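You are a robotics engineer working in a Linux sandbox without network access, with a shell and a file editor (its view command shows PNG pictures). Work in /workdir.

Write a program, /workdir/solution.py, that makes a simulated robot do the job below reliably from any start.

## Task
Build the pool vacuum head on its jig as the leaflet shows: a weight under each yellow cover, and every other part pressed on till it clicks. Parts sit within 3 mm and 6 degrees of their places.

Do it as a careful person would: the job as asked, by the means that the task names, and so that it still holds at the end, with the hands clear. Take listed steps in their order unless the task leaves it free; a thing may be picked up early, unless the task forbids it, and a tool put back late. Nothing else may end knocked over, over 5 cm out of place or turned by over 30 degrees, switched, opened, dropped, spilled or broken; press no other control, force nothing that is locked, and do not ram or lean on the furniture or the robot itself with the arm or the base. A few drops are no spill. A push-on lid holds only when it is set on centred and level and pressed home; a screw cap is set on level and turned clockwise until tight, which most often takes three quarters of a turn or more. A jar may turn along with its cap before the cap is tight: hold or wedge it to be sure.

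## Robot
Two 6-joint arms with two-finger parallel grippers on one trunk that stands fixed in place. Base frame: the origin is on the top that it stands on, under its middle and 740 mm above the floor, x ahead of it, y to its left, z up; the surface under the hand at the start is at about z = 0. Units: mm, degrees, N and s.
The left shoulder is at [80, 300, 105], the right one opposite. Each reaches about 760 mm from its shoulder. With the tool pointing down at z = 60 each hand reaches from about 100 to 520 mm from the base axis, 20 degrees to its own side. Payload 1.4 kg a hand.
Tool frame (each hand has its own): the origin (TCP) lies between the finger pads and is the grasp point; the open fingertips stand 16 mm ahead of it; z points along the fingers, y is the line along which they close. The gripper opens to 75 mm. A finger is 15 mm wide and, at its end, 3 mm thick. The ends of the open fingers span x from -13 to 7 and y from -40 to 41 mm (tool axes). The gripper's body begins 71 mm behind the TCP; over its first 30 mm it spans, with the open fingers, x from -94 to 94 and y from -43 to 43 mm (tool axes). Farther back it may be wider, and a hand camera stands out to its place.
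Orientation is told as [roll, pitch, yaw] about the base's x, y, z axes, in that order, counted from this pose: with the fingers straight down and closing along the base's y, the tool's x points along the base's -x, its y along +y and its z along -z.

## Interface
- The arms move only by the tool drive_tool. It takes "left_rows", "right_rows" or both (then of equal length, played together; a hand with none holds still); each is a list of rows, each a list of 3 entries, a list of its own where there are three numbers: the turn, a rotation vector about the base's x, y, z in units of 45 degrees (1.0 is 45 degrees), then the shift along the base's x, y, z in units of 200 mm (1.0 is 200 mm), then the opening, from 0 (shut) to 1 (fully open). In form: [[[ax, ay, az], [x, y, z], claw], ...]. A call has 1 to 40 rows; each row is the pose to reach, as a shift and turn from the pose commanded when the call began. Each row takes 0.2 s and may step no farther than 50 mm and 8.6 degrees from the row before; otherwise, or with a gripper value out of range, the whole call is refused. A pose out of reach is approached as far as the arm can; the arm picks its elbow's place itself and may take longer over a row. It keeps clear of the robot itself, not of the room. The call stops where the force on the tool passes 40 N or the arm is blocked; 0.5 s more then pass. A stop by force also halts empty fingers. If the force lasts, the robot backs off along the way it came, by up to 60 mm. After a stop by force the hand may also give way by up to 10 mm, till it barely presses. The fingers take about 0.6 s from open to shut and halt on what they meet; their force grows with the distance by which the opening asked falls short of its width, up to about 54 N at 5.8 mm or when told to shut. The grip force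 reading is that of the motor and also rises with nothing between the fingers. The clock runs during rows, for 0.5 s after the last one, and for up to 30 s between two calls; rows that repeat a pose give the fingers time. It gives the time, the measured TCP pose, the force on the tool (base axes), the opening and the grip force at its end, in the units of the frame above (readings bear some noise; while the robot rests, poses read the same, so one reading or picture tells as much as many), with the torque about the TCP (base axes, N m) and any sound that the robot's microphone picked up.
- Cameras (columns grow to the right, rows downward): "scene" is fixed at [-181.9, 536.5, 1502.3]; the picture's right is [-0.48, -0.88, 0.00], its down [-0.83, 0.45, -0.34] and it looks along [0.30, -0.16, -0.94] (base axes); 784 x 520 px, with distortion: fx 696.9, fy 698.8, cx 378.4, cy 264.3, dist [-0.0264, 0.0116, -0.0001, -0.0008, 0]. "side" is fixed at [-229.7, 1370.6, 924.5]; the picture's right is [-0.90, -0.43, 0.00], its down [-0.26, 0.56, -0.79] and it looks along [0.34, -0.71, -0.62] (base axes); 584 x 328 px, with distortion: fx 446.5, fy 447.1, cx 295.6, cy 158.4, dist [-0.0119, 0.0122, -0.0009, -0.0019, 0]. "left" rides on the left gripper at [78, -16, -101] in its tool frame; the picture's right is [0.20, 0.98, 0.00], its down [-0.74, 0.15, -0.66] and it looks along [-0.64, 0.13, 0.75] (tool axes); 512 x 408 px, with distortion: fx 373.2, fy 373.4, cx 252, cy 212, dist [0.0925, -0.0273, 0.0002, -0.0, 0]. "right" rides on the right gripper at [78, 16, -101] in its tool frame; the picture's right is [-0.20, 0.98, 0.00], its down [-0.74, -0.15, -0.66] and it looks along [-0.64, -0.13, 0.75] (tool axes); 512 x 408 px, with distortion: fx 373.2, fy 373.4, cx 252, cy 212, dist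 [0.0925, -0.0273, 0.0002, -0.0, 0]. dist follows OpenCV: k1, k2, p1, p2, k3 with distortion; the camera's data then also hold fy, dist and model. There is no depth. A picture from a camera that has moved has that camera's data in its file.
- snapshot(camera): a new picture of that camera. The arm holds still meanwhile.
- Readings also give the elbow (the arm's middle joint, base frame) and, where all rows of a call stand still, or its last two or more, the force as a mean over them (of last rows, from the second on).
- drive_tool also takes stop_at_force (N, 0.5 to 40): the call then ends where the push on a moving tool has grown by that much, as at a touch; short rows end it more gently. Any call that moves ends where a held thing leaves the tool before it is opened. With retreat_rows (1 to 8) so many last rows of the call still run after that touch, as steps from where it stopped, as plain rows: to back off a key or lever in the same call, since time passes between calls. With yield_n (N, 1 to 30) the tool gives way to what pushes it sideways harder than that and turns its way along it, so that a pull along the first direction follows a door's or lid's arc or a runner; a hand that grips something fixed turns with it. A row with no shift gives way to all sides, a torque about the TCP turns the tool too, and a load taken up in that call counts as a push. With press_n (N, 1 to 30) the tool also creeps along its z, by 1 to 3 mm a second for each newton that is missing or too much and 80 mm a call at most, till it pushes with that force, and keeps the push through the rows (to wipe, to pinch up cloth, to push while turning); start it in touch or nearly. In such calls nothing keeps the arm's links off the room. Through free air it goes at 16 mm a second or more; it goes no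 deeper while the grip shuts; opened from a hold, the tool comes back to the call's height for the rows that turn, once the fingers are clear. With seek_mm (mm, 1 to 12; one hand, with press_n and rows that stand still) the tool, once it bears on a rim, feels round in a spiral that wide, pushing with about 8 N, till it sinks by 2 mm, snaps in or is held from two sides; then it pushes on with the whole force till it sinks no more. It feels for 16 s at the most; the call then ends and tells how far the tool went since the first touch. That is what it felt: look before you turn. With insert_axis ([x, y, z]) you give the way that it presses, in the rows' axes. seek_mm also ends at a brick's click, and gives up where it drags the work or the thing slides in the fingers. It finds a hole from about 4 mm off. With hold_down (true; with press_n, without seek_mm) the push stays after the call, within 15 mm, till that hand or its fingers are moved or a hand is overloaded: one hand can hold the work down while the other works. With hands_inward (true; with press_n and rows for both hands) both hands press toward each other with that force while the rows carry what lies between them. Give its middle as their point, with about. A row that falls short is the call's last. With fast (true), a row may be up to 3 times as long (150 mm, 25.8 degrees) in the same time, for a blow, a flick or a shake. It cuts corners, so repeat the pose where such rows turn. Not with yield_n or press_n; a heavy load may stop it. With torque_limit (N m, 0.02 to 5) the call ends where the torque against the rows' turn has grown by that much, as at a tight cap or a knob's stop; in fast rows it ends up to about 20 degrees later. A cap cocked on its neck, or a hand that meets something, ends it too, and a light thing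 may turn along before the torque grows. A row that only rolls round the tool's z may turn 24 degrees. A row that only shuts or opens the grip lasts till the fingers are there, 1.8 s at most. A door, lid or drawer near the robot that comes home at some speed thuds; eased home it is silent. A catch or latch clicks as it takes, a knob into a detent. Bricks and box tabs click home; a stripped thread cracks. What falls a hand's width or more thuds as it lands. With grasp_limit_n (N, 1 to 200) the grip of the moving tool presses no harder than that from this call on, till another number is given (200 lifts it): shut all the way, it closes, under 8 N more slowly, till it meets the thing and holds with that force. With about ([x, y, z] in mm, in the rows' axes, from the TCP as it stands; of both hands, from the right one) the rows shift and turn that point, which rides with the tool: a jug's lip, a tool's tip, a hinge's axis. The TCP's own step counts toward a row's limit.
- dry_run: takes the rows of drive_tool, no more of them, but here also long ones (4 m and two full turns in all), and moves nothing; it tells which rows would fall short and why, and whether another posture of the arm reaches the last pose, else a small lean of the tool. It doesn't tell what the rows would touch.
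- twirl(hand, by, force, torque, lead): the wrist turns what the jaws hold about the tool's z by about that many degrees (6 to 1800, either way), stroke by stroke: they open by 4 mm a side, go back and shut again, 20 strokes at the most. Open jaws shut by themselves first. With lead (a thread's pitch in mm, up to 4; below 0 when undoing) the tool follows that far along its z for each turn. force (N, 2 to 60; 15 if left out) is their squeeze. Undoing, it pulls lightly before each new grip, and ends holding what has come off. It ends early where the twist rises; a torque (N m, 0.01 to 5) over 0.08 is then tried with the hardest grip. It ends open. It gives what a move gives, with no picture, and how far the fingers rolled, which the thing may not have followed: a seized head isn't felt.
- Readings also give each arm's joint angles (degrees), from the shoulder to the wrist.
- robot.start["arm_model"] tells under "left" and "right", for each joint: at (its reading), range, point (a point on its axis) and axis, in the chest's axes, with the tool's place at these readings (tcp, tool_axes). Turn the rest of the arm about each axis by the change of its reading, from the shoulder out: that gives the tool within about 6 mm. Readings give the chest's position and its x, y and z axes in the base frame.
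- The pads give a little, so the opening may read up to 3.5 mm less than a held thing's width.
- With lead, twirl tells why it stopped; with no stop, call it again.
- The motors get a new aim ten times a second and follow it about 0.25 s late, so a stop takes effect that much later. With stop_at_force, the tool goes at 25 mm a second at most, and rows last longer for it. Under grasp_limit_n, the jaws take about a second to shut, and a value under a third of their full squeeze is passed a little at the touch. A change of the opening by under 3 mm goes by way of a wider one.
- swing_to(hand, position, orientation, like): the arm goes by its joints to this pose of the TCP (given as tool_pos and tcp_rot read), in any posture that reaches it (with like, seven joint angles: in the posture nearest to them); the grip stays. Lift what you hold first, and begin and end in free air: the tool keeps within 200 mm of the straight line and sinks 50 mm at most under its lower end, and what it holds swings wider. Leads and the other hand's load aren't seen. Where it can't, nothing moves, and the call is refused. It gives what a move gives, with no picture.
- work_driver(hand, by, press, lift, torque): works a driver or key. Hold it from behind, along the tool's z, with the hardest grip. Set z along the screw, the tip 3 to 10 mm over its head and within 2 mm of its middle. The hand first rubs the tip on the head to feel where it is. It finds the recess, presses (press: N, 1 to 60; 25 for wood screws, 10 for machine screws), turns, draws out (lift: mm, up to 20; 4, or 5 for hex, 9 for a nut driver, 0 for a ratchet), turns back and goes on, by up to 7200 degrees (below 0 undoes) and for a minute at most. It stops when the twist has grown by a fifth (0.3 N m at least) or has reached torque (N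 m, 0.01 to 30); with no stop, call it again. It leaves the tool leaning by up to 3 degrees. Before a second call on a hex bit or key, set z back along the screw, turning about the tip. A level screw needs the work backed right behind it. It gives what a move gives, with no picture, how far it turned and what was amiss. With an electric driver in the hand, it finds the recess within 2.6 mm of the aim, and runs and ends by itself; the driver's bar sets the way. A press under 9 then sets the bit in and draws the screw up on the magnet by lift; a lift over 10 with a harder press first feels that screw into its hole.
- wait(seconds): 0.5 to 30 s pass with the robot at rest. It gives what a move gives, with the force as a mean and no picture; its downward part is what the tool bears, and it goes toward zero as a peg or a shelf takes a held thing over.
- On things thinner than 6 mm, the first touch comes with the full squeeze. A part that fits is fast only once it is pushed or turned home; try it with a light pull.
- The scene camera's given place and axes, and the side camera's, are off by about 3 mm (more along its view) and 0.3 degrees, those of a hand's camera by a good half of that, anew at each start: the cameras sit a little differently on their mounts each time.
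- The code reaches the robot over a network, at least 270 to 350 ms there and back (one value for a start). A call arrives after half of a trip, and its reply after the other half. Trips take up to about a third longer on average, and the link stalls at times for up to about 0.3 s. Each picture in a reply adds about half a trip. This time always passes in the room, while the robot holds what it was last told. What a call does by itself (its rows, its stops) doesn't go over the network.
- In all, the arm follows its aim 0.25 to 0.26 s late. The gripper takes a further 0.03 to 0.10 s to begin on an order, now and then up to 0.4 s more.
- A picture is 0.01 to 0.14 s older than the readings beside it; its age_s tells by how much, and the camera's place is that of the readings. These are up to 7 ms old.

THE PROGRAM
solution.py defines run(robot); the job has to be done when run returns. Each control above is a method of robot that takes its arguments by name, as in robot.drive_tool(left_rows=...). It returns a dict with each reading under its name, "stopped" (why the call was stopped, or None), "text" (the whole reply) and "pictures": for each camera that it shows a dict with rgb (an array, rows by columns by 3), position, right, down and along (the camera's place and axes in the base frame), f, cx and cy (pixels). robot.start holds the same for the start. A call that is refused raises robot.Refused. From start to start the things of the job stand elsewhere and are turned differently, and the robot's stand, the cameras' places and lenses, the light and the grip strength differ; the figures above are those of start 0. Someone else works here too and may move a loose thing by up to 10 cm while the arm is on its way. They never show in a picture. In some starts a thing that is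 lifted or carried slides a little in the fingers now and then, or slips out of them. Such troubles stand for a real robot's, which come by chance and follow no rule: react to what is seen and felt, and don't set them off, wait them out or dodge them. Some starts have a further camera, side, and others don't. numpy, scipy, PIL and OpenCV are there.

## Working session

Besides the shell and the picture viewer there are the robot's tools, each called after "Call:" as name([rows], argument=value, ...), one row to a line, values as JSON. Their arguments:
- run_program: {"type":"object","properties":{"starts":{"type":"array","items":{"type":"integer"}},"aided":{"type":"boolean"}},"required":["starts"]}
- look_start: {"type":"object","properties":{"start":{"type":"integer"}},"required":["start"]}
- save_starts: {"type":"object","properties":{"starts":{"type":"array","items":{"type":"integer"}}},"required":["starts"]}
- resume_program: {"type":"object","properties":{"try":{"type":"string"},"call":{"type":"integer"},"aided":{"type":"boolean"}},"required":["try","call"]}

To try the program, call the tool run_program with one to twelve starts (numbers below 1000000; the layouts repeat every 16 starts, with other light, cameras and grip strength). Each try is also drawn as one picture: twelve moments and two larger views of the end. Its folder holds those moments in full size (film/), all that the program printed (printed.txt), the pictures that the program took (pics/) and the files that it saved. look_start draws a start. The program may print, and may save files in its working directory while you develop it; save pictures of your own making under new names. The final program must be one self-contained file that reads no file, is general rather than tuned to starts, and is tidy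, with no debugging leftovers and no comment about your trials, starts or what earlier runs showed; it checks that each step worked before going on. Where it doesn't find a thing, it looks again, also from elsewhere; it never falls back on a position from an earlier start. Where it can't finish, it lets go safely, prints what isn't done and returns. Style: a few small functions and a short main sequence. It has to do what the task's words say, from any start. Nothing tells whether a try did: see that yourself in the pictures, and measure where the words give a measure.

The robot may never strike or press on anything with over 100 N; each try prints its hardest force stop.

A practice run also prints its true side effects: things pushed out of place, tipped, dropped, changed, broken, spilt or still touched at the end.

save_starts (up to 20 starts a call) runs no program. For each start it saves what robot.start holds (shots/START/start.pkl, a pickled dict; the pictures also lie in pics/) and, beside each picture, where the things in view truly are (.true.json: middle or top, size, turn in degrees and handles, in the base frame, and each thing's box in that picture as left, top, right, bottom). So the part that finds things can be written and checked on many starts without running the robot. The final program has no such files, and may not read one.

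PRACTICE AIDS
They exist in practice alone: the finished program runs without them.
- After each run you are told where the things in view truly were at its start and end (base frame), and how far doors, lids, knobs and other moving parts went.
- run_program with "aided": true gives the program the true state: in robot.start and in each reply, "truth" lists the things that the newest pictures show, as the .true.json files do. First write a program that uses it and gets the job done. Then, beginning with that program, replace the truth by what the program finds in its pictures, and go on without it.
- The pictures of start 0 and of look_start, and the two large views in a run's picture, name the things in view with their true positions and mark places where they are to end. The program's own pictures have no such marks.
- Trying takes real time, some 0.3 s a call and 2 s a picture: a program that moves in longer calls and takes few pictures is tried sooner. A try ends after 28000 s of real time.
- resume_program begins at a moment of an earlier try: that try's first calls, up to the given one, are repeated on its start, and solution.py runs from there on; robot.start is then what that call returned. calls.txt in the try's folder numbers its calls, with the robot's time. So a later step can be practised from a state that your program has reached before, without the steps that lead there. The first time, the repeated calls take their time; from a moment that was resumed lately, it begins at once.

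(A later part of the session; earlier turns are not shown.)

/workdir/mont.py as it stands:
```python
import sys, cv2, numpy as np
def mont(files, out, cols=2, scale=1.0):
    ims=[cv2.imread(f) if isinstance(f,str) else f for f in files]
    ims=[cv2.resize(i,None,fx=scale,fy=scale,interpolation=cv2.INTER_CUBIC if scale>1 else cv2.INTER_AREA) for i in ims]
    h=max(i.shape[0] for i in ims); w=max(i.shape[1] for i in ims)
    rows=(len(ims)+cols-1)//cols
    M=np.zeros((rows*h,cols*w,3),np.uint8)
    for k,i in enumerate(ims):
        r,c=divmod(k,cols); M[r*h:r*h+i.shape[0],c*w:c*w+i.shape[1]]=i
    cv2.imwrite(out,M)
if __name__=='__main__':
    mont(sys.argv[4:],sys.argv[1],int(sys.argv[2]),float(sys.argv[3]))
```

```bash
cd /workdir; pkill -f 'seq 1 120'; sed -n '20,24p' v/mem.txt | cut -c1-300; for s in 33 37 41 38; do echo == $s; n=$(grep -n '!!' runs/015_start$s/out.txt | head -1 | cut -d: -f1); grep '!!' runs/015_start$s/out.txt | sort | uniq -c; done; echo; grep -v -e 'look x' runs/015_start33/out.txt | sed -n '27,52p' | cut -c1-210
```

```text
Mem:            3987        2389        1483          13         335        1598
23:13:17
Mem:            3987        2404        1468          13         335        1582
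== 33
      1 !! Not fitted: 1 x weight, 4 x cover, 8 x wheel, 1 x hose cuff, 1 x handle
     13 !! Trying again: no way to take a weight to its seat.
      1 !! Trying again: the weight does not sit in its seat.
      1 !! Trying again: the weight slipped out.
== 37
      1 !! Not fitted: 1 x weight, 4 x cover, 8 x wheel, 1 x hose cuff, 1 x handle
      1 !! Trying again: the fingers missed the weight.
     10 !! Trying again: the weight is not where it was seen.
      2 !! Trying again: the weight lies otherwise than it seemed.
      1 !! Trying again: the weight slipped out.
== 41
      1 !! Not fitted: 1 x weight, 4 x cover, 8 x wheel, 1 x hose cuff, 1 x handle
     12 !! Trying again: no way to take a weight to its seat.
      1 !! Trying again: the hose cuff slipped out.
      2 !! Trying again: the weight is not where it was seen.
== 38
      1 !! Not fitted: 1 x wheel, 1 x hose cuff, 1 x handle
     14 !! Trying again: no way to take a wheel to its seat.
      1 !! Trying again: the arm falls short.
      2 !! Trying again: the weight slipped out.
      1 !! Trying again: the wheel does not sit in its seat.
      1 !! Trying again: the wheel lies otherwise than it seemed.

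 pressed weight True [-0.6 -0.7 -0.3] lead [-1.3  0.3  0.1] lags -0.4 0.9 0.6 -1.1 -1.0 -0.5 -0.4 1.0 2.3 W
  #105 check 0.89/1 [0.1 0.5 0.3] [1.  0.6 0.2] 0.62/1 [ 0.7 -0.7 -0.2] [-0.2 -0.2 -0.2]
224s cpu 56 call 107 survey [0, 0, 0, 0, 0] seated 2
 plan weight at [450.  91.   7.] like 0.66 cost 3 w 28 skew 0 q [  34.   39.   76.   65.   90. -100.] stop None
  #110 m_wei 0.72/4 [-2.2  1.1 -0.6] [  0.4   1.3 178. ]
  #114 m_wei 0.57/1 [ 0.5  0.6 -0.1] [ 0.5 -0.4  0.2]
 picked weight at [449.  92.   6.] like 0.66 cost 3 w 28 skew 0 q [  33.   38.   78.   64.   89. -102.] stop None gap 27.5
  #120 seat (0.63 0.74) 0.74/2 [ 1.9 -0.3  1. ] [-0.7 -2.8 -1.2] 0.67/1 [ 0.3 -0.2  0.1] [ 0.1  0.  -0. ]
  #123 seat (0.52 0.69) 0.69/2 [-0.8  0.  -0.4] [-0.3  2.9  0.6] 0.69/1 [-0.1  0.5 -0.2] [0.1 0.1 0.1]
  #125 seat (0.67 0.67) 0.67/2 [ 0.  0. -0.] [ 0. -0.  0.] 0.69/1 [0.3 0.8 0.1] [ 0.1 -0.1  0.2]
 pressed weight True [-0.1 -0.7  0.4] lead [-0.5 -0.4  0.7] lags -1.2 -0.8 -0.3 -0.0 0.2 0.7 0.8 1.9 3.1 W
  #138 check 0.82/1 [-0.4  0.7 -0.2] [0.4 1.2 0.2] 0.65/1 [0.2 0.2 0.3] [ 0.1 -0.   0.1]
281s cpu 60 call 140 survey [0, 0, 0, 0, 0] seated 3
 plan weight at [596. -31.   7.] like 0.80 cost 13 w 28 skew 0 q [ 36.  59.  49.  31. 110.  21.] stop None
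  #143 m_wei 0.81/4 [-1.5  0.9 -0.7] [  0.7   0.1 179.3]
  #146 m_wei 0.65/1 [ 4.6  1.7 -1. ] [ 0.5 -1.6  2.3]
  #148 m_wei 0.60/1 [ 7.2 -1.3 -2.5] [ 0.1 -1.1 -1.6]
 picked weight at [607. -29.   3.] like 0.80 cost 13 w 28 skew 0 q [ 36.  58.  50.  31. 109.  21.] stop None gap 27.1
  #158 seat (0.54 0.51) 0.54/2 [0.2 0.1 0.2] [-0.2  0.1  0. ] 0.60/1 [-0.4 -0.   0.4] [-0.  -0.1 -0.5]
  #162 seat (0.51 0.56) 0.51/2 [-0.1 -0.1 -0.3] [-0.1  0.4  0.1] 0.47/1 [0.2 0.1 0.7] [ 0.   0.2 -0.1]
 pressed weight True [3.5 0.4 1.2] lead [2.3 1.9 2.2] lags -0.1 0.6 -0.4 0.2 0.7 0.9 0.9 1.9 3.2 W
  #175 check 0.57/1 [-0.  -1.3  0.4] [ 0.1  3.6 -1.8] 0.67/1 [-0.3 -0.4  0.2] [ 0.  -0.  -0.3]
!! Trying again: the weight does not sit in its seat.
342s cpu 65 call 178 survey [0, 0, 0, 0, 0] seated 3
 plan None
!! Trying again: no way to take a weight to its seat.
```

```bash
cd /workdir; cat > fv.py <<'E'
import sys,glob
from mont import mont
import cv2
ims=[];run=None
for a in sys.argv[2:]:
    if not a.isdigit(): run=glob.glob('runs/'+a.replace(':','_start'))[0];continue
    im=cv2.imread(glob.glob(f'{run}/f{int(a):04d}_*')[0])[:340,50:470].copy();cv2.putText(im,a,(5,18),0,.6,(0,0,255),2);ims.append(im)
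mont(ims,'v/a.png',int(sys.argv[1]),1)
E
python fv.py 4 015:33 143 146 148 158 162 175 120 123; sed -n '/seated 3/,$p' runs/015_start37/out.txt | head -42| cut -c1-190
```

```text
284s cpu 63 call 141 survey [0, 0, 0, 0, 0] seated 3
 plan weight at [613.  48.   7.] like 0.78 cost 48 w 56 skew -13 q [ 32.  53.  61.  26. 123.  33.] stop (array([ 46., 695.,   7.]), array([0., 0., 1.]))
  look x2 moved 5.8 1.3
  #145 m_wei 0.33/4 [-3.   1.   2.3] [   8.9    6.8 -177.7]
  #151 m_wei 0.35/1 [-7.5 -5.8  0.6] [-2.3 -0.6 -7.5]
  #155 m_wei 0.35/1 [-4.7  1.8  0.4] [ 0.4 -0.2 -0.6]
 picked None gap 0.0
!! Trying again: the fingers missed the weight.
323s cpu 68 call 163 survey [0, 0, 0, 0, 0] seated 3
 plan weight at [629.  33.   7.] like 0.84 cost 51 w 56 skew -26 q [ 30.  54.  60.  21. 114.  22.] stop (array([ 46., 695.,   7.]), array([0., 0., 1.]))
  #166 m_wei 0.14/4 [-3.5 23.6 -0.2] [ -1.2  -0.6 161.9]
 picked None gap 74.9
!! Trying again: the weight is not where it was seen.
347s cpu 72 call 169 survey [0, 0, 0, 0, 0] seated 3
 plan handle at [533. 746.  64.] like 0.73 cost 41 w 28 skew 0 q [-41.  44.  62.  14. 100.   5.] stop (array([ 51., 545.,  68.]), array([0., 0., 1.]))
  look x2 moved 1.5 0.2
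  #172 m_han 0.90/12 [-2.2  1.4  2.2] [-0.3  0.7 47.8]
  #177 m_han 0.79/1 [ 0.7 -2.  -0.2] [-0.   0.3 -1. ]
 picked handle at [531. 746.  66.] like 0.73 cost 41 w 28 skew 0 q [-44.  45.  60.  17.  86.  -3.] stop (array([ 51., 545.,  68.]), array([0., 0., 1.])) gap 28.1
 put down lags -1.6 -2.0 0.5 0.7 0.4 0.1 0.2 1.3 2.2 1.1 1.2
  #200 m_han 0.84/12 [ 1.7 -0.7  0.1] [-0.3 -0.1 -2.7]
419s cpu 101 call 200 survey [0, 0, 0, 0, 0] seated 3
 plan weight at [505. 368.   7.] like 0.52 cost 21 w 56 skew 0 q [-10.  28.  93.  34.  84. -12.] stop None
  #203 m_wei 0.41/4 [-15.4 -28.7   0.1] [ -1.8  -1.5 -88.8]
  #208 m_wei 0.15/1 [-1.3  5.5 -0.3] [ 0.4 -0.8  4.4]
 picked None gap 63.8
!! Trying again: the weight is not where it was seen.
452s cpu 109 call 211 survey [0, 0, 0, 0, 0] seated 3
 plan weight at [505. 368.   7.] like 0.52 cost 21 w 56 skew 0 q [-10.  28.  93.  34.  84. -12.] stop None
  #213 m_wei 0.41/4 [-15.4 -29.9  -0. ] [ 0.8 -0.6 95.8]
  #217 m_wei 0.13/1 [1.2 0.6 0.4] [ 0.5 -0.  -2.3]
 picked None gap 64.1
!! Trying again: the weight is not where it was seen.
485s cpu 115 call 221 survey [0, 0, 0, 0, 0] seated 3
 plan weight at [505. 368.   7.] like 0.51 cost 21 w 56 skew 0 q [-10.  28.  93.  34.  84. -12.] stop None
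  #223 m_wei 0.41/4 [-15.5 -31.   -0. ] [ 0.9 -0.6 96. ]
  #227 m_wei 0.14/1 [ 1.4 -0.2 -0.1] [-0.2 -0.2 -3. ]
 picked None gap 64.0
!! Trying again: the weight is not where it was seen.
516s cpu 121 call 231 survey [0, 0, 0, 0, 0] seated 3
 plan weight at [505. 368.   7.] like 0.52 cost 21 w 56 skew 0 q [-10.  28.  93.  34.  84. -12.] stop None
  #233 m_wei 0.42/4 [-15.8 -29.7   0.1] [ -2.1  -1.8 -89.1]
```

View /workdir/v/a.png

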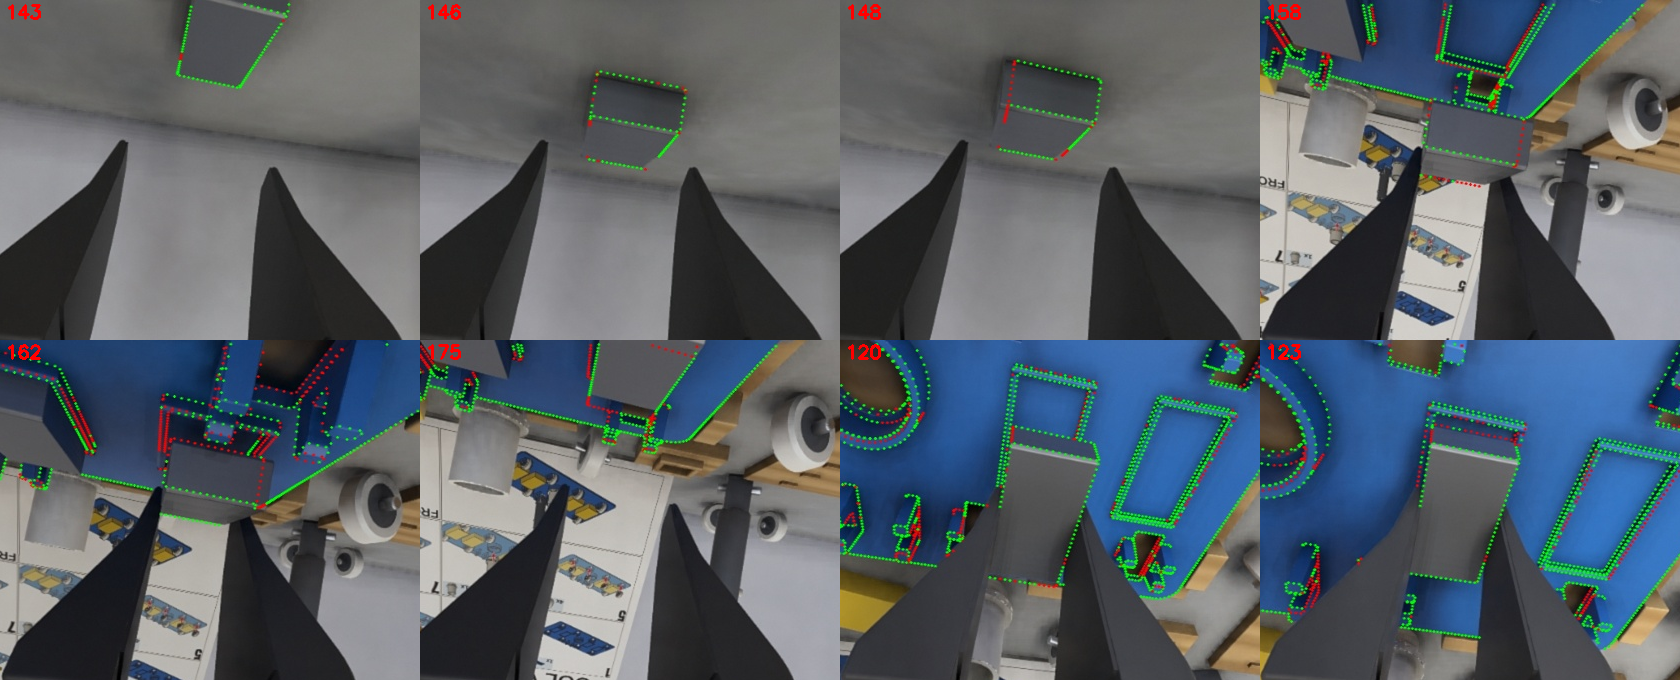

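```bash
cd /workdir; sed -n '/seated 3/,$p' runs/015_start41/out.txt | head -24| cut -c1-190; echo == 38;  sed -n '/seated 14/,$p' runs/015_start38/out.txt | head -24| cut -c1-250; grep -B7 -A3 'does not sit' runs/015_start38/out.txt | cut -c1-200; echo == 34; grep -c . runs/015_start34/out.txt; grep '!!' runs/015_start34/out.txt | cut -c1-120 | uniq -c; grep -B12 -A6 -m1 'stopped' runs/015_start34/out.txt | cut -c1-220
```

```text
279s cpu 62 call 125 survey [0, 0, 0, 0, 0] seated 3
 plan hose cuff at [428. 435.  34.] like 0.55 cost 19 w 38 skew 0 q [-20.  28.  84.  58.  90.  -0.] stop (array([ 66., 650.,  34.]), array([0., 0., 1.]))
  #127 m_hos 0.91/4 [1.9 1.6 0.4] [ -0.   -0.  -17.3]
  #130 m_hos 0.90/1 [-0.2  0.5  0. ] [-0.   0.   3.2]
 picked hose cuff at [430. 437.  34.] like 0.55 cost 19 w 38 skew 0 q [-20.  28.  84.  58.  90.   2.] stop (array([ 66., 650.,  34.]), array([0., 0., 1.])) gap 36.9
  call 136 {'stopped': 'stopped in row 2 (left hand): the held thing left the tool; the commanded pose is now the measured one'} F [0.4, -1.1, -2.8] at [64.1, 639.7, 102.1]
 put down lags
!! Trying again: the hose cuff slipped out.
320s cpu 71 call 143 survey [0, 0, 0, 1, 0] seated 3
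 plan weight at [110. 739.  14.] like 0.64 cost 45 w 56 skew 13 q [-98.  41.  78.  64.  40. -95.] stop (array([ 66., 650.,   7.]), array([0., 0., 1.]))
  #145 m_wei 0.33/4 [-26.4  11.3  -6.8] [ 124.1   -2.9 -121.2]
 picked None gap 74.7
!! Trying again: the weight is not where it was seen.
346s cpu 77 call 151 survey [0, 0, 0, 1, 0] seated 3
 plan None
!! Trying again: no way to take a weight to its seat.
368s cpu 82 call 158 survey [0, 0, 0, 1, 0] seated 3
 plan None
!! Trying again: no way to take a weight to its seat.
390s cpu 86 call 165 survey [0, 0, 0, 1, 0] seated 3
 plan None
!! Trying again: no way to take a weight to its seat.
412s cpu 92 call 172 survey [0, 0, 0, 1, 0] seated 3
 plan None
== 38
1002s cpu 116 call 587 survey [0, 0, 0, 0, 0] seated 14
 plan wheel at [576. 661.  19.] like 0.64 cost 6 w 14 skew 0 q [-34.  51.  59.  26.  95.   5.] stop None
  call 588 {'left hand out of reach, approached as far as the arm can': "row 23 (row 23: the arm can't take that pose from this posture; short by 10.0 mm and 1.0 degrees)"} F [-3.6, -2.7, 0.1] at [526.3, 655.4, 173.4]
 picked None gap 37.9
!! Trying again: the arm falls short.
1016s cpu 117 call 591 survey [0, 0, 0, 0, 0] seated 14
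 plan wheel at [576. 661.  19.] like 0.64 cost 6 w 14 skew 0 q [-34.  51.  59.  26.  95.   5.] stop None
  look x2 moved 2.3 0.2
  #594 m_whe 0.81/4 [-0.4  1.2 -1.6] [ 3.9  3.2 -0. ]
 picked None gap 37.9
!! Trying again: the wheel lies otherwise than it seemed.
1032s cpu 118 call 597 survey [0, 0, 0, 0, 0] seated 14
 plan wheel at [576. 662.  18.] like 0.64 cost 26 w 14 skew -13 q [-35.  51.  60.  24.  89.  -9.] stop (array([290.,  36.,  19.]), array([0., 0., 1.]))
  #599 m_whe 0.71/4 [ 0.7  1.6 -0.2] [-0.2  0.7  0.7]
  #604 m_whe 0.71/1 [ 1.4 -1.2 -0.3] [0.1 0.3 0.1]
 picked wheel at [578. 662.  17.] like 0.64 cost 26 w 14 skew -13 q [-35.  52.  58.  26.  90.  -8.] stop (array([290.,  36.,  19.]), array([0., 0., 1.])) gap 13.0
 put down lags -6.1 -1.7 -0.8 -0.7 -0.8 -1.6 -1.2 -1.2 -0.3 1.1 2.2 1.0 -2.6
1095s cpu 130 call 630 survey [0, 0, 0, 0, 0] seated 14
 plan wheel at [286.  38.  19.] like 0.68 cost 2 w 14 skew 0 q [ 50.  23.  94.  59.  89. -13.] stop None
  #633 m_whe 0.74/4 [ 3.8 -2.   0.1] [   0.7   -0.9 -172.7]
  #640 m_whe 0.65/1 [ 0.7 -0.   0. ] [ 0.2 -0.7  0.2]
 picked wheel at [290.  36.  19.] like 0.68 cost 2 w 14 skew 0 q [49. 24. 93. 58. 90. -6.] stop None gap 13.1
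  #647 seat (0.81 0.85) 0.81/2 [0.3 0.2 0.2] [-0.1 -0.   0.1] 0.67/1 [ 0.9  0.3 -0.2] [ 0.2 -0.   0.2]
  #652 seat (0.86 0.85) 0.86/2 [0.  0.  0.1] [ 0.  -0.   0.1] 0.67/1 [ 1.3 -0.5 -0.1] [ 0.2 -0.  -0. ]
  #444 m_whe 0.85/1 [ 0.2  1.2 -0.2] [0.6 0.4 0.4]
 picked wheel at [410. 612.  19.] like 0.62 cost 4 w 14 skew 0 q [-40.  39.  69.  59.  84. -44.] stop None gap 12.9
  #454 seat (0.54 0.79) 0.79/2 [1.9 0.3 1.1] [-0.3 -0.1 -0. ] 0.76/1 [ 1.4 -0.3 -0.5] [ 0.2 -0.   0.2]
  #458 seat (0.79 0.79) 0.79/2 [-0.1 -0.  -0. ] [-0.1 -0.  -0. ] 0.73/1 [ 1.2 -0.2 -0.3] [ 0.1 -0.1 -0.1]
 pressed wheel True [-0.7  0.9 -1.1] lead [0.3 0.8 0.7] lags -0.8 0.4 0.1 0.1 0.5 0.8 1.1 0.9 1.6 2.4 1.6 0.7 1.5 2.2 3.5 W 4.3 5.4*
  call 477 {'heard': 'pop'} F [1.5, 0.9, 2.4] at [367.2, 541.8, 57.6]
  #478 check
!! Trying again: the wheel does not sit in its seat.
850s cpu 104 call 484 survey [0, 0, 0, 0, 0] seated 11
 plan wheel at [366. 541.  44.] like 0.45 cost 4 w 14 skew 0 q [-39.  22.  90.  56.  79. -44.] stop None
  #486 m_whe 0.77/4 [-0.7  2.1 -6. ] [  -1.6    0.  -174.8]
== 34
629
      1 !! Trying again: the weight is not where it was seen.
      3 !! Trying again: the wheel is not where it was seen.
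      1 !! Trying again: stopped in row 20 (left hand): the force on the tool passed its limit at 40 N (the readings are from af
      1 !! Trying again: stopped in row 2 (left hand): the force on the tool passed its limit at 40 N (the readings are from aft
      1 !! Trying again: stopped in row 24 (left hand): the force on the tool passed its limit at 40 N (the readings are from af
      1 !! Trying again: stopped in row 20 (left hand): the force on the tool passed its limit at 40 N (the readings are from af
      2 !! Trying again: stopped in row 2 (left hand): the force on the tool passed its limit at 40 N (the readings are from aft
      1 !! Trying again: the wheel is not where it was seen.
      1 !! Trying again: stopped in row 1 (left hand): the force on the tool passed its limit at 40 N (the readings are from aft
      1 !! Trying again: stopped in row 4 (left hand): the force on the tool passed its limit at 40 N (the readings are from aft
      1 !! Trying again: the wheel is not where it was seen.
      1 !! Trying again: the handle lies otherwise than it seemed.
      1 !! Trying again: stopped in row 3 (left hand): the force on the tool passed its limit at 40 N (the readings are from aft
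      1 !! The vacuum head is built.
 plan wheel at [500. 682.  19.] like 0.66 cost 27 w 38 skew 0 q [-43.  70.  19.  66.  78. -14.] stop (array([ 66., 650.,  19.]), array([0., 0., 1.]))
  #464 m_whe 0.48/4 [15.2  9.3  7.2] [ 1.3 -3.2 -6.6]
  #468 m_whe 0.11/1 [ 4.7  0.4 -2.2] [-0.4  0.4 -4.6]
 picked None gap 62.0
!! Trying again: the wheel is not where it was seen.
883s cpu 130 call 474 survey [0, 0, 1, 0, 0] seated 13
 plan wheel at [500. 682.  19.] like 0.66 cost 28 w 38 skew 0 q [-43.  70.  19.  66.  78. -14.] stop (array([ 66., 650.,  19.]), array([0., 0., 1.]))
  look x2 moved 32.6 5.1
  #477 m_whe 0.86/4 [12.5  7.3  3.1] [ 1.3 -3.8 -5.8]
  #484 m_whe 0.29/1 [ 1.4 -0.4 -0.1] [-1.6  2.5  2.4]
 picked None gap 62.0
!! Trying again: the wheel is not where it was seen.
  call 485 {'stopped': 'stopped in row 2 (left hand): the force on the tool passed its limit at 40 N (the readings are from after the stop); the commanded pose is now the measured one', 'left hand out of reach, approache
  call 486 {'stops so far': '1, the hardest at 40 N'} F [-3.3, 3.0, 3.3] at [-244.6, 557.1, 228.0]
  call 488 {'stops so far': '1, the hardest at 40 N'} F [2.9, -0.9, 2.4] at [358.7, 195.4, 228.2]
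  call 489 {'stops so far': '1, the hardest at 40 N'} F [-1.0, 1.4, -4.0] at [275.3, 87.7, 224.8]
  call 491 {'stops so far': '1, the hardest at 40 N'} F [-2.1, -1.4, -1.4] at [382.4, 609.9, 172.4]
  #492 m_han 0.61/12 [  7.8  11.4 -21.3] [ -43.3  -39.  -150.3]
941s cpu 154 call 492 survey [0, 0, 2, 0, 0] seated 13
```

```bash
cd /workdir; ls; wc -l src/*.py; cat src/p1.py src/p2.py
```

```text
__pycache__
a.txt
b.txt
dev
fv.py
mont.py
pg.pkl
pics
poses.pkl
poses2.pkl
runs
shots
solution.py
src
start0
t.py
t1.py
t10.py
t11.py
t12.py
t13.py
t14.py
t15.py
t16.py
t17.py
t18.py
t19.py
t2.py
t20.py
t21.py
t22.py
t23.py
t3.py
t4.py
t5.py
t6.py
t7.py
t8.py
t9.py
v
  198 src/p1.py
  126 src/p2.py
  120 src/p3.py
  161 src/p4.py
  231 src/p5.py
  221 src/p6.py
  317 src/p7.py
 1374 total
"""Builds the pool vacuum head on its jig with the left arm, in the leaflet's order.

The scene camera finds the base plate and the loose parts. The hand camera calibrates the arm
on the plate, guides every grasp and lines each held part up with its seat. Lengths are in mm,
angles in degrees, and poses are 4 x 4 matrices.
"""
import os

os.environ.setdefault('OMP_NUM_THREADS', '1')
os.environ.setdefault('OPENBLAS_NUM_THREADS', '1')

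import re
from collections import Counter
from contextlib import suppress
from dataclasses import dataclass
from functools import lru_cache
from itertools import product

import cv2
import numpy as np
from numpy.linalg import inv, norm
from scipy import fft
from scipy.optimize import least_squares
from scipy.spatial import ConvexHull
from scipy.spatial.transform import Rotation


# ---------------------------------------------------------------- poses

def shift(x=0., y=0., z=0.):
    T = np.tile(np.eye(4), np.broadcast(x, y, z).shape + (1, 1))
    T[..., 0, 3], T[..., 1, 3], T[..., 2, 3] = x, y, z
    return T


def turn(x=0., y=0., z=0.):
    """The pose turned by a rotation vector."""
    vectors = np.stack(np.broadcast_arrays(x, y, z), -1)
    T = np.tile(np.eye(4), vectors.shape[:-1] + (1, 1))
    matrices = Rotation.from_rotvec(vectors.reshape(-1, 3), degrees=True).as_matrix()
    T[..., :3, :3] = matrices.reshape(vectors.shape + (3,))
    return T


def nudge(v):
    return shift(*v[:3]) @ turn(*v[3:])


def twist(T):
    """Shift and rotation vector of a pose; the inverse of nudge."""
    return np.concatenate([T[..., :3, 3], Rotation.from_matrix(T[..., :3, :3]).as_rotvec(degrees=True)], -1)


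def apply(T, points):
    return np.asarray(points, float) @ np.swapaxes(T[..., :3, :3], -1, -2) + (T[:3, 3] if T.ndim == 2 else T[..., None, :3, 3])


def unit(v):
    return v / np.maximum(norm(v, axis=-1, keepdims=True), 1e-9)


def apart(A, B):
    return norm(A[..., :3, 3] - B[..., :3, 3], axis=-1)


def angle(A, B):
    return np.degrees(np.arccos(np.clip(((A[..., :3, :3] * B[..., :3, :3]).sum((-1, -2)) - 1) / 2, -1, 1)))


def belief(*spreads):
    """Information matrix of a pose whose twist is known to within these spreads."""
    return np.diag(1 / np.square(spreads, dtype=float))


ORIGIN = np.eye(4)
DOWN = turn(y=180)


# ---------------------------------------------------------------- shapes

BLUE, WOOD, YELLOW, STEEL, WHITE, DARK, TABLE, METAL, BLACK = range(9)
PAINT = np.array([[65, 135, 215], [175, 135, 85], [215, 180, 35], [112, 115, 120], [225, 222, 215],
                  [84, 87, 93], [148, 150, 148], [180, 180, 185], [55, 55, 55]], float)


def box(*sides):
    """Corners of a box; each side is a length about zero or a (from, to) pair."""
    return np.array(list(product(*[(-s / 2, s / 2) if np.isscalar(s) else s for s in sides])), float)


def lathe(*profile, axis=2, facets=28):
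    """Points of a solid of revolution with this (radius, height) profile."""
    around = np.arange(facets) * 2 * np.pi / facets
    return np.roll([[r * np.cos(a), r * np.sin(a), h] for r, h in profile for a in around], axis + 1, 1)


class Hull:
    """A convex solid. Its edges are sampled as (point, direction, normal, normal)."""

    def __init__(self, points):
        hull = ConvexHull(points)
        self.planes = np.unique(hull.equations.round(5), axis=0)
        self.points = points[hull.vertices]
        self.middle = (points.max(0) + points.min(0)) / 2
        self.radius = norm(points - self.middle, axis=1).max()
        edges = []
        for face, (corners, neighbours) in enumerate(zip(hull.simplices, hull.neighbors)):
            for k, other in enumerate(neighbours):
                n1, n2 = hull.equations[face, :3], hull.equations[other, :3]
                if other > face and n1 @ n2 < .9999:
                    a, b = points[np.delete(corners, k)]
                    count = max(1, int(norm(b - a) / 2))
                    edges += [[a + (b - a) * (i + .5) / count, unit(b - a), n1, n2] for i in range(count)]
        self.edges = np.array(edges)

    def span(self, origin, rays):
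        """Where rays enter and leave the solid, and through which faces."""
        slope = rays @ self.planes[:, :3].T
        t = -(self.planes[:, :3] @ origin + self.planes[:, 3]) / np.where(abs(slope) < 1e-9, 1e-9, slope)
        enter, leave = np.where(slope <= -1e-9, t, -1e9), np.where(slope > -1e-9, t, 1e9)
        return enter.max(1), leave.min(1), enter.argmax(1), leave.argmin(1)


class Shape:
    """Painted convex solids, each given as (paint, points, points of a hole, ...)."""

    def __init__(self, *solids):
        self.solids = [(paint, Hull(body), [Hull(h) for h in holes]) for paint, body, *holes in solids]
        self.edges = np.concatenate([h.edges for _, body, holes in self.solids for h in [body] + holes])
        self.points = np.concatenate([body.points for _, body, _ in self.solids])
        self.radius = norm(self.points, axis=1).max()

    def cast(self, origin, rays, up):
        """Depth, paint and shading of what each ray hits."""
        depth, paints, shades = np.full(len(rays), 1e9), np.full(len(rays), TABLE), np.ones(len(rays))
        for paint, body, holes in self.solids:
            to = body.middle - origin
            near = np.flatnonzero((rays @ to) ** 2 > to @ to - body.radius ** 2)
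            if not len(near):
                continue
            t, end, face, _ = body.span(origin, rays[near])
            shade = .72 + .28 * body.planes[face, :3] @ up
            for hole in holes:
                enter, leave, _, face = hole.span(origin, rays[near])
                through = (enter <= t) & (t < leave)
                t, shade = np.where(through, leave, t), np.where(through, .5 - .2 * hole.planes[face, :3] @ up, shade)
            hit = (0 < t) & (t < end) & (t < depth[near])
            depth[near[hit]], paints[near[hit]], shades[near[hit]] = t[hit], paint, shade[hit]
        return depth, paints, shades


def trace(scene, origin, rays):
    """Depth, colour, paint and index of what rays hit among (shape, pose) pairs."""
    depth, colour = np.full(len(rays), 1e9), np.tile(PAINT[TABLE], (len(rays), 1))
    paints, which = np.full(len(rays), TABLE), np.full(len(rays), -1)
    for index, (shape, X) in enumerate(scene):
        t, paint, shade = shape.cast(apply(inv(X), origin), rays @ X[:3, :3], X[2, :3])
        hit = t < depth
        depth[hit], paints[hit], which[hit] = t[hit], paint[hit], index
        colour[hit] = PAINT[paint[hit]] * shade[hit, None]
    return depth, colour, paints, which


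# ---------------------------------------------------------------- the kit, measured from the middle of the plate's top

PLATE_TOP = 25
POCKETS = [(0, y) for y in (-136, -74, 74, 136)]
WINDOWS = [(x, y) for x in (58, -58) for y in (-145, -50, 50, 145)]
RING, YOKE = (-14, 0), (56, 0)


def clips(x, y, inner, height, slot, floor, foot):
    """A pair of forks that take an axle."""
    solids = []
    for side in (-1, 1):
        solids.append(box(2 * slot, (inner, inner + 6), (0, floor)) * [1, side, 1])
        prong = (slot, 0), (slot, height - 1.8), (slot + 1.4, height), (foot - 2.7, height), (foot, 0)
        solids += [np.array([[a * end, b * side, z] for a, z in prong for b in (inner, inner + 6)]) for end in (-1, 1)]
    return [(BLUE, solid + [x, y, 0]) for solid in solids]


def plate_shape():
    slab = np.concatenate([lathe((12, -4), (12, 0)) + corner for corner in box(156, 336, (0,))])
    holes = [box(37, 16.4, (-4.01, .01)) + [x, y, 0] for x, y in WINDOWS] + [lathe((15.8, -4.01), (15.8, .01)) + [*RING, 0]]
    ring = lathe((23.5, 0), (23.5, 17.3)), lathe((19.5, 15.9), (20.4, 17.31)), lathe((19.5, -.01), (19.5, 15.91))
    rims = [(BLUE, box(62.2, 34.2, (0, 3.4)) + [x, y, 0], box(58.2, 30.2, (-.01, 3.41)) + [x, y, 0]) for x, y in POCKETS]
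    forks = [solid for x, y in WINDOWS for solid in clips(x, y, 8, 16.2, 4.1, 5.6, 12.8)]
    return Shape((BLUE, slab, *holes), (BLUE, *[p + [*RING, 0] for p in ring]), *rims, *forks, *clips(*YOKE, 12, 22.2, 4.6, 8.6, 14.7))


PLATE = plate_shape()
JIG = Shape((WOOD, box(204, 396, (-25, -12))),
            *[(WOOD, box(x, y, (-12, 2)) * [a, b, 1])
              for x, y in (((90.5, 101), (90, 120)), ((45, 75), (180.5, 192))) for a in (-1, 1) for b in (-1, 1)])
RACK = Shape((WOOD, box(222, 132, (0, 9))))
NEST = Shape((WOOD, box(54, 66, (0, 8))), (WOOD, box(32, 36, (8, 18))))
LEAFLET = Shape((WHITE, apply(turn(y=-59), box((0, 297), 420, (0, 2)))))
BESIDE_JIG = (RACK, (70, 326)), (NEST, (164, 196)), (LEAFLET, (220, -30))
WALL = Shape((TABLE, box((415, 500), (-900, 900), (-25, 900))))


@dataclass(eq=False)
class Grip:
    """The tool's pose in a part's frame. A grip that does not suit the seat serves to move the part."""
    pose: np.ndarray
    width: float
    cost: float
    suits_seat: bool = True


@dataclass(eq=False)
class Kind:
    """A kind of part. Its frame is at its middle, turned as it sits on the plate."""
    name: str
    shape: Shape
    seats: list        # (x, y, z) on the plate
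    twins: np.ndarray  # turns that leave the part as it was
    rests: list        # (turn, yaws) in which it can lie; the first is the one in which it goes on
    grips: list
    entry: float       # height over its seat from which it can touch the plate
    steady: int = 1    # in how many of its rests it may be put down
    least: float = .45  # likeness under which a find is not believed
    clicks: bool = True

    def height(self, X):
        return -(self.shape.points @ X[2, :3]).min()


def pinch(x, z, tilt, heading=0):
    """The tool coming down on a point, tilted about the line along which it closes, with its tips 5 mm past it."""
    return turn(z=heading) @ shift(x, 0, z) @ turn(y=tilt) @ DOWN @ shift(z=-11)


def block_grips(length, width, height):
    """The fingertips stay 6 mm above the block's underside."""
    levels = {t: 6 - height / 2 + 5 * np.cos(np.radians(t)) + 5.5 * abs(np.sin(np.radians(t))) for t in range(-55, 41, 5)}
    return ([Grip(pinch(x, z, t), width, abs(t) / 8 + abs(x) / 2) for t, z in levels.items() for x in (0, -12, 12)]
            + [Grip(pinch(0, z, t, 90), length, abs(t) / 8 + length ** 3 / 15000) for t, z in levels.items()])


def wheel_grips():
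    """A wheel goes on held by its sides, with the fingertips clear of the clips."""
    tread = [Grip(pinch(0, 0, t, 90) @ shift(z=-back), 38, abs(t) / 12 + back, False)
             for t in range(-120, 121, 4) for back in (0, 4) if abs(t) >= 10 * back]
    return [Grip(pinch(0, 15.5, 0), 14, 0)] + tread


def handle_grips():
    """The handle goes on held between its buttons, and tilted so that the hand camera sees its pin."""
    between_buttons = [Grip(pinch(0, 38, t, h), 28, abs(t - 15) / 5 + abs(h - 90) / 5) for t in (10, 15, 20) for h in (65, 78, 90, 102, 115)]
    on_top = [Grip(pinch(0, 54, t, h), 28, abs(t) / 20, False) for t in range(-60, 61, 10) for h in range(0, 180, 15)]
    below = [Grip(pinch(0, z, side * t, h), 28, 5, False) for z in (15, -15) for h in range(0, 180, 15)
             for side in (-1, 1) for t in range(45, 136, 15)]
    return between_buttons + on_top + below


def both_sides(*profile, facets=28):
    return lathe(*[(r, side * h) for r, h in profile for side in (-1, 1)], axis=1, facets=facets)


HALF, WHOLE = range(0, 180, 15), range(0, 360, 30)
ENDS = turn(z=[0, 180])
WEIGHT = Kind('weight', Shape((STEEL, box(56, 28, 14))),
              [(x, y, 7) for x, y in POCKETS], np.r_[ENDS, ENDS @ turn(x=180)],
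              [(ORIGIN, HALF), (turn(x=90), HALF)], block_grips(56, 28, 14), 4, clicks=False)
COVER = Kind('cover', Shape((YELLOW, box(70, 42, 18), box(64, 36, (-9.01, 6)))),
             [(x, y, 9) for x, y in POCKETS], ENDS,
             [(ORIGIN, HALF), (turn(x=180), HALF), (turn(x=90), range(0, 360, 15)), (turn(y=90), range(0, 360, 15))],
             block_grips(70, 42, 18) + [Grip(pinch(0, 0, t), 42, 10, False) for t in (*range(-180, -59, 15), *range(60, 180, 15))], 5, steady=3)
WHEEL = Kind('wheel', Shape((WHITE, both_sides((19.2, 5), (17.2, 7))), (DARK, both_sides((12, 7.1))), (METAL, both_sides((3.5, 14.7), facets=16))),
             [(x, y, 9) for x, y in WINDOWS], (ENDS[:, None] @ turn(y=np.arange(0, 360, 4))).reshape(-1, 4, 4),
             [(ORIGIN, HALF), (turn(x=60), WHOLE)], wheel_grips(), 12, steady=2)
CUFF = Kind('hose cuff', Shape((WHITE, lathe((19.2, -12.5), (19.2, 33.5)), lathe((15.8, -34), (15.8, 33.51))),
                               (WHITE, lathe((24.2, -17.5), (24.2, -12.5)), lathe((15.8, -34), (15.8, 33.51))),
                               (WHITE, lathe((18.5, -33.5), (18.5, -17.5)), lathe((15.8, -34), (15.8, 33.51)))),
            [(*RING, 36.4)], turn(z=np.arange(0, 360, 10)),
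            [(ORIGIN, [0]), (turn(y=96), range(0, 360, 20)), (turn(x=180), [0])],
            [Grip(pinch(0, 14, t), 38, abs(t) / 10, abs(t) < 70) for t in range(-180, 180, 10)], 16, steady=2)
HANDLE = Kind('handle', Shape((DARK, lathe((13.7, -34.2), (14.7, -32.6), (14.7, 62.3), (13, 66.3))), (BLACK, lathe((10.6, 60), (10.6, 66.5))),
                              (DARK, box(19.7, 22.9, (-67.6, -32.5))), (METAL, both_sides((4, 19.8), facets=16) - [0, 0, 55.3]),
                              (WHITE, both_sides((4, 17.2), facets=16) + [0, 0, 39.3])),
              [(*YOKE, 67.8)], ENDS,
              [(ORIGIN, range(0, 180, 30)), (turn(y=90), range(0, 360, 10)), (turn(y=65), range(0, 360, 10))], handle_grips(), 22, steady=2, least=.3)
KINDS = WEIGHT, COVER, WHEEL, CUFF, HANDLE


@dataclass(eq=False)
class Part:
    kind: Kind
    pose: np.ndarray
    likeness: float = 1
    measured: bool = False  # by the hand camera


# ---------------------------------------------------------------- a height map of the bench

class Relief:
    CORNER, STEP, SIZE = np.array([-500, -600]), 2, (700, 900)

    def __init__(self, things, ground=None):
        self.heights = np.zeros(self.SIZE, np.float32) if ground is None else ground.heights.copy()
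        self.widened = {}
        for shape, X in things:
            for _, body, _ in shape.solids:
                corners = np.stack(self.cells(apply(X, body.points)), -1)
                (x0, y0), (x1, y1) = corners.min(0), corners.max(0) + 1
                points = np.stack(np.meshgrid(range(x0, x1), range(y0, y1), [0], indexing='ij'), -1) * self.STEP + [*self.CORNER, 0]
                sky = apply(X, body.middle) + [0, 0, 1e5]
                rays = unit(points.reshape(-1, 3) - sky)
                enter, leave, _, _ = body.span(apply(inv(X), sky), rays @ X[:3, :3])
                tops = np.where(enter < leave, sky[2] + enter * rays[:, 2], 0).reshape(x1 - x0, y1 - y0)
                self.heights[x0:x1, y0:y1] = np.maximum(self.heights[x0:x1, y0:y1], tops)

    def cells(self, points):
        cells = np.clip(np.rint((points[..., :2] - self.CORNER) / self.STEP).astype(int), 0, np.subtract(self.SIZE, 1))
        return cells[..., 0], cells[..., 1]

    def at(self, points, radius=0):
        """The greatest height within a radius of each point."""
        if radius not in self.widened:
            cells = int(radius / self.STEP)
            square = cv2.dilate(self.heights, np.ones((3, 3)), iterations=round(.4 * cells))
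            self.widened[radius] = cv2.dilate(square, cv2.getStructuringElement(cv2.MORPH_CROSS, (3, 3)), iterations=round(.6 * cells))
        return self.widened[radius][self.cells(points)]
```

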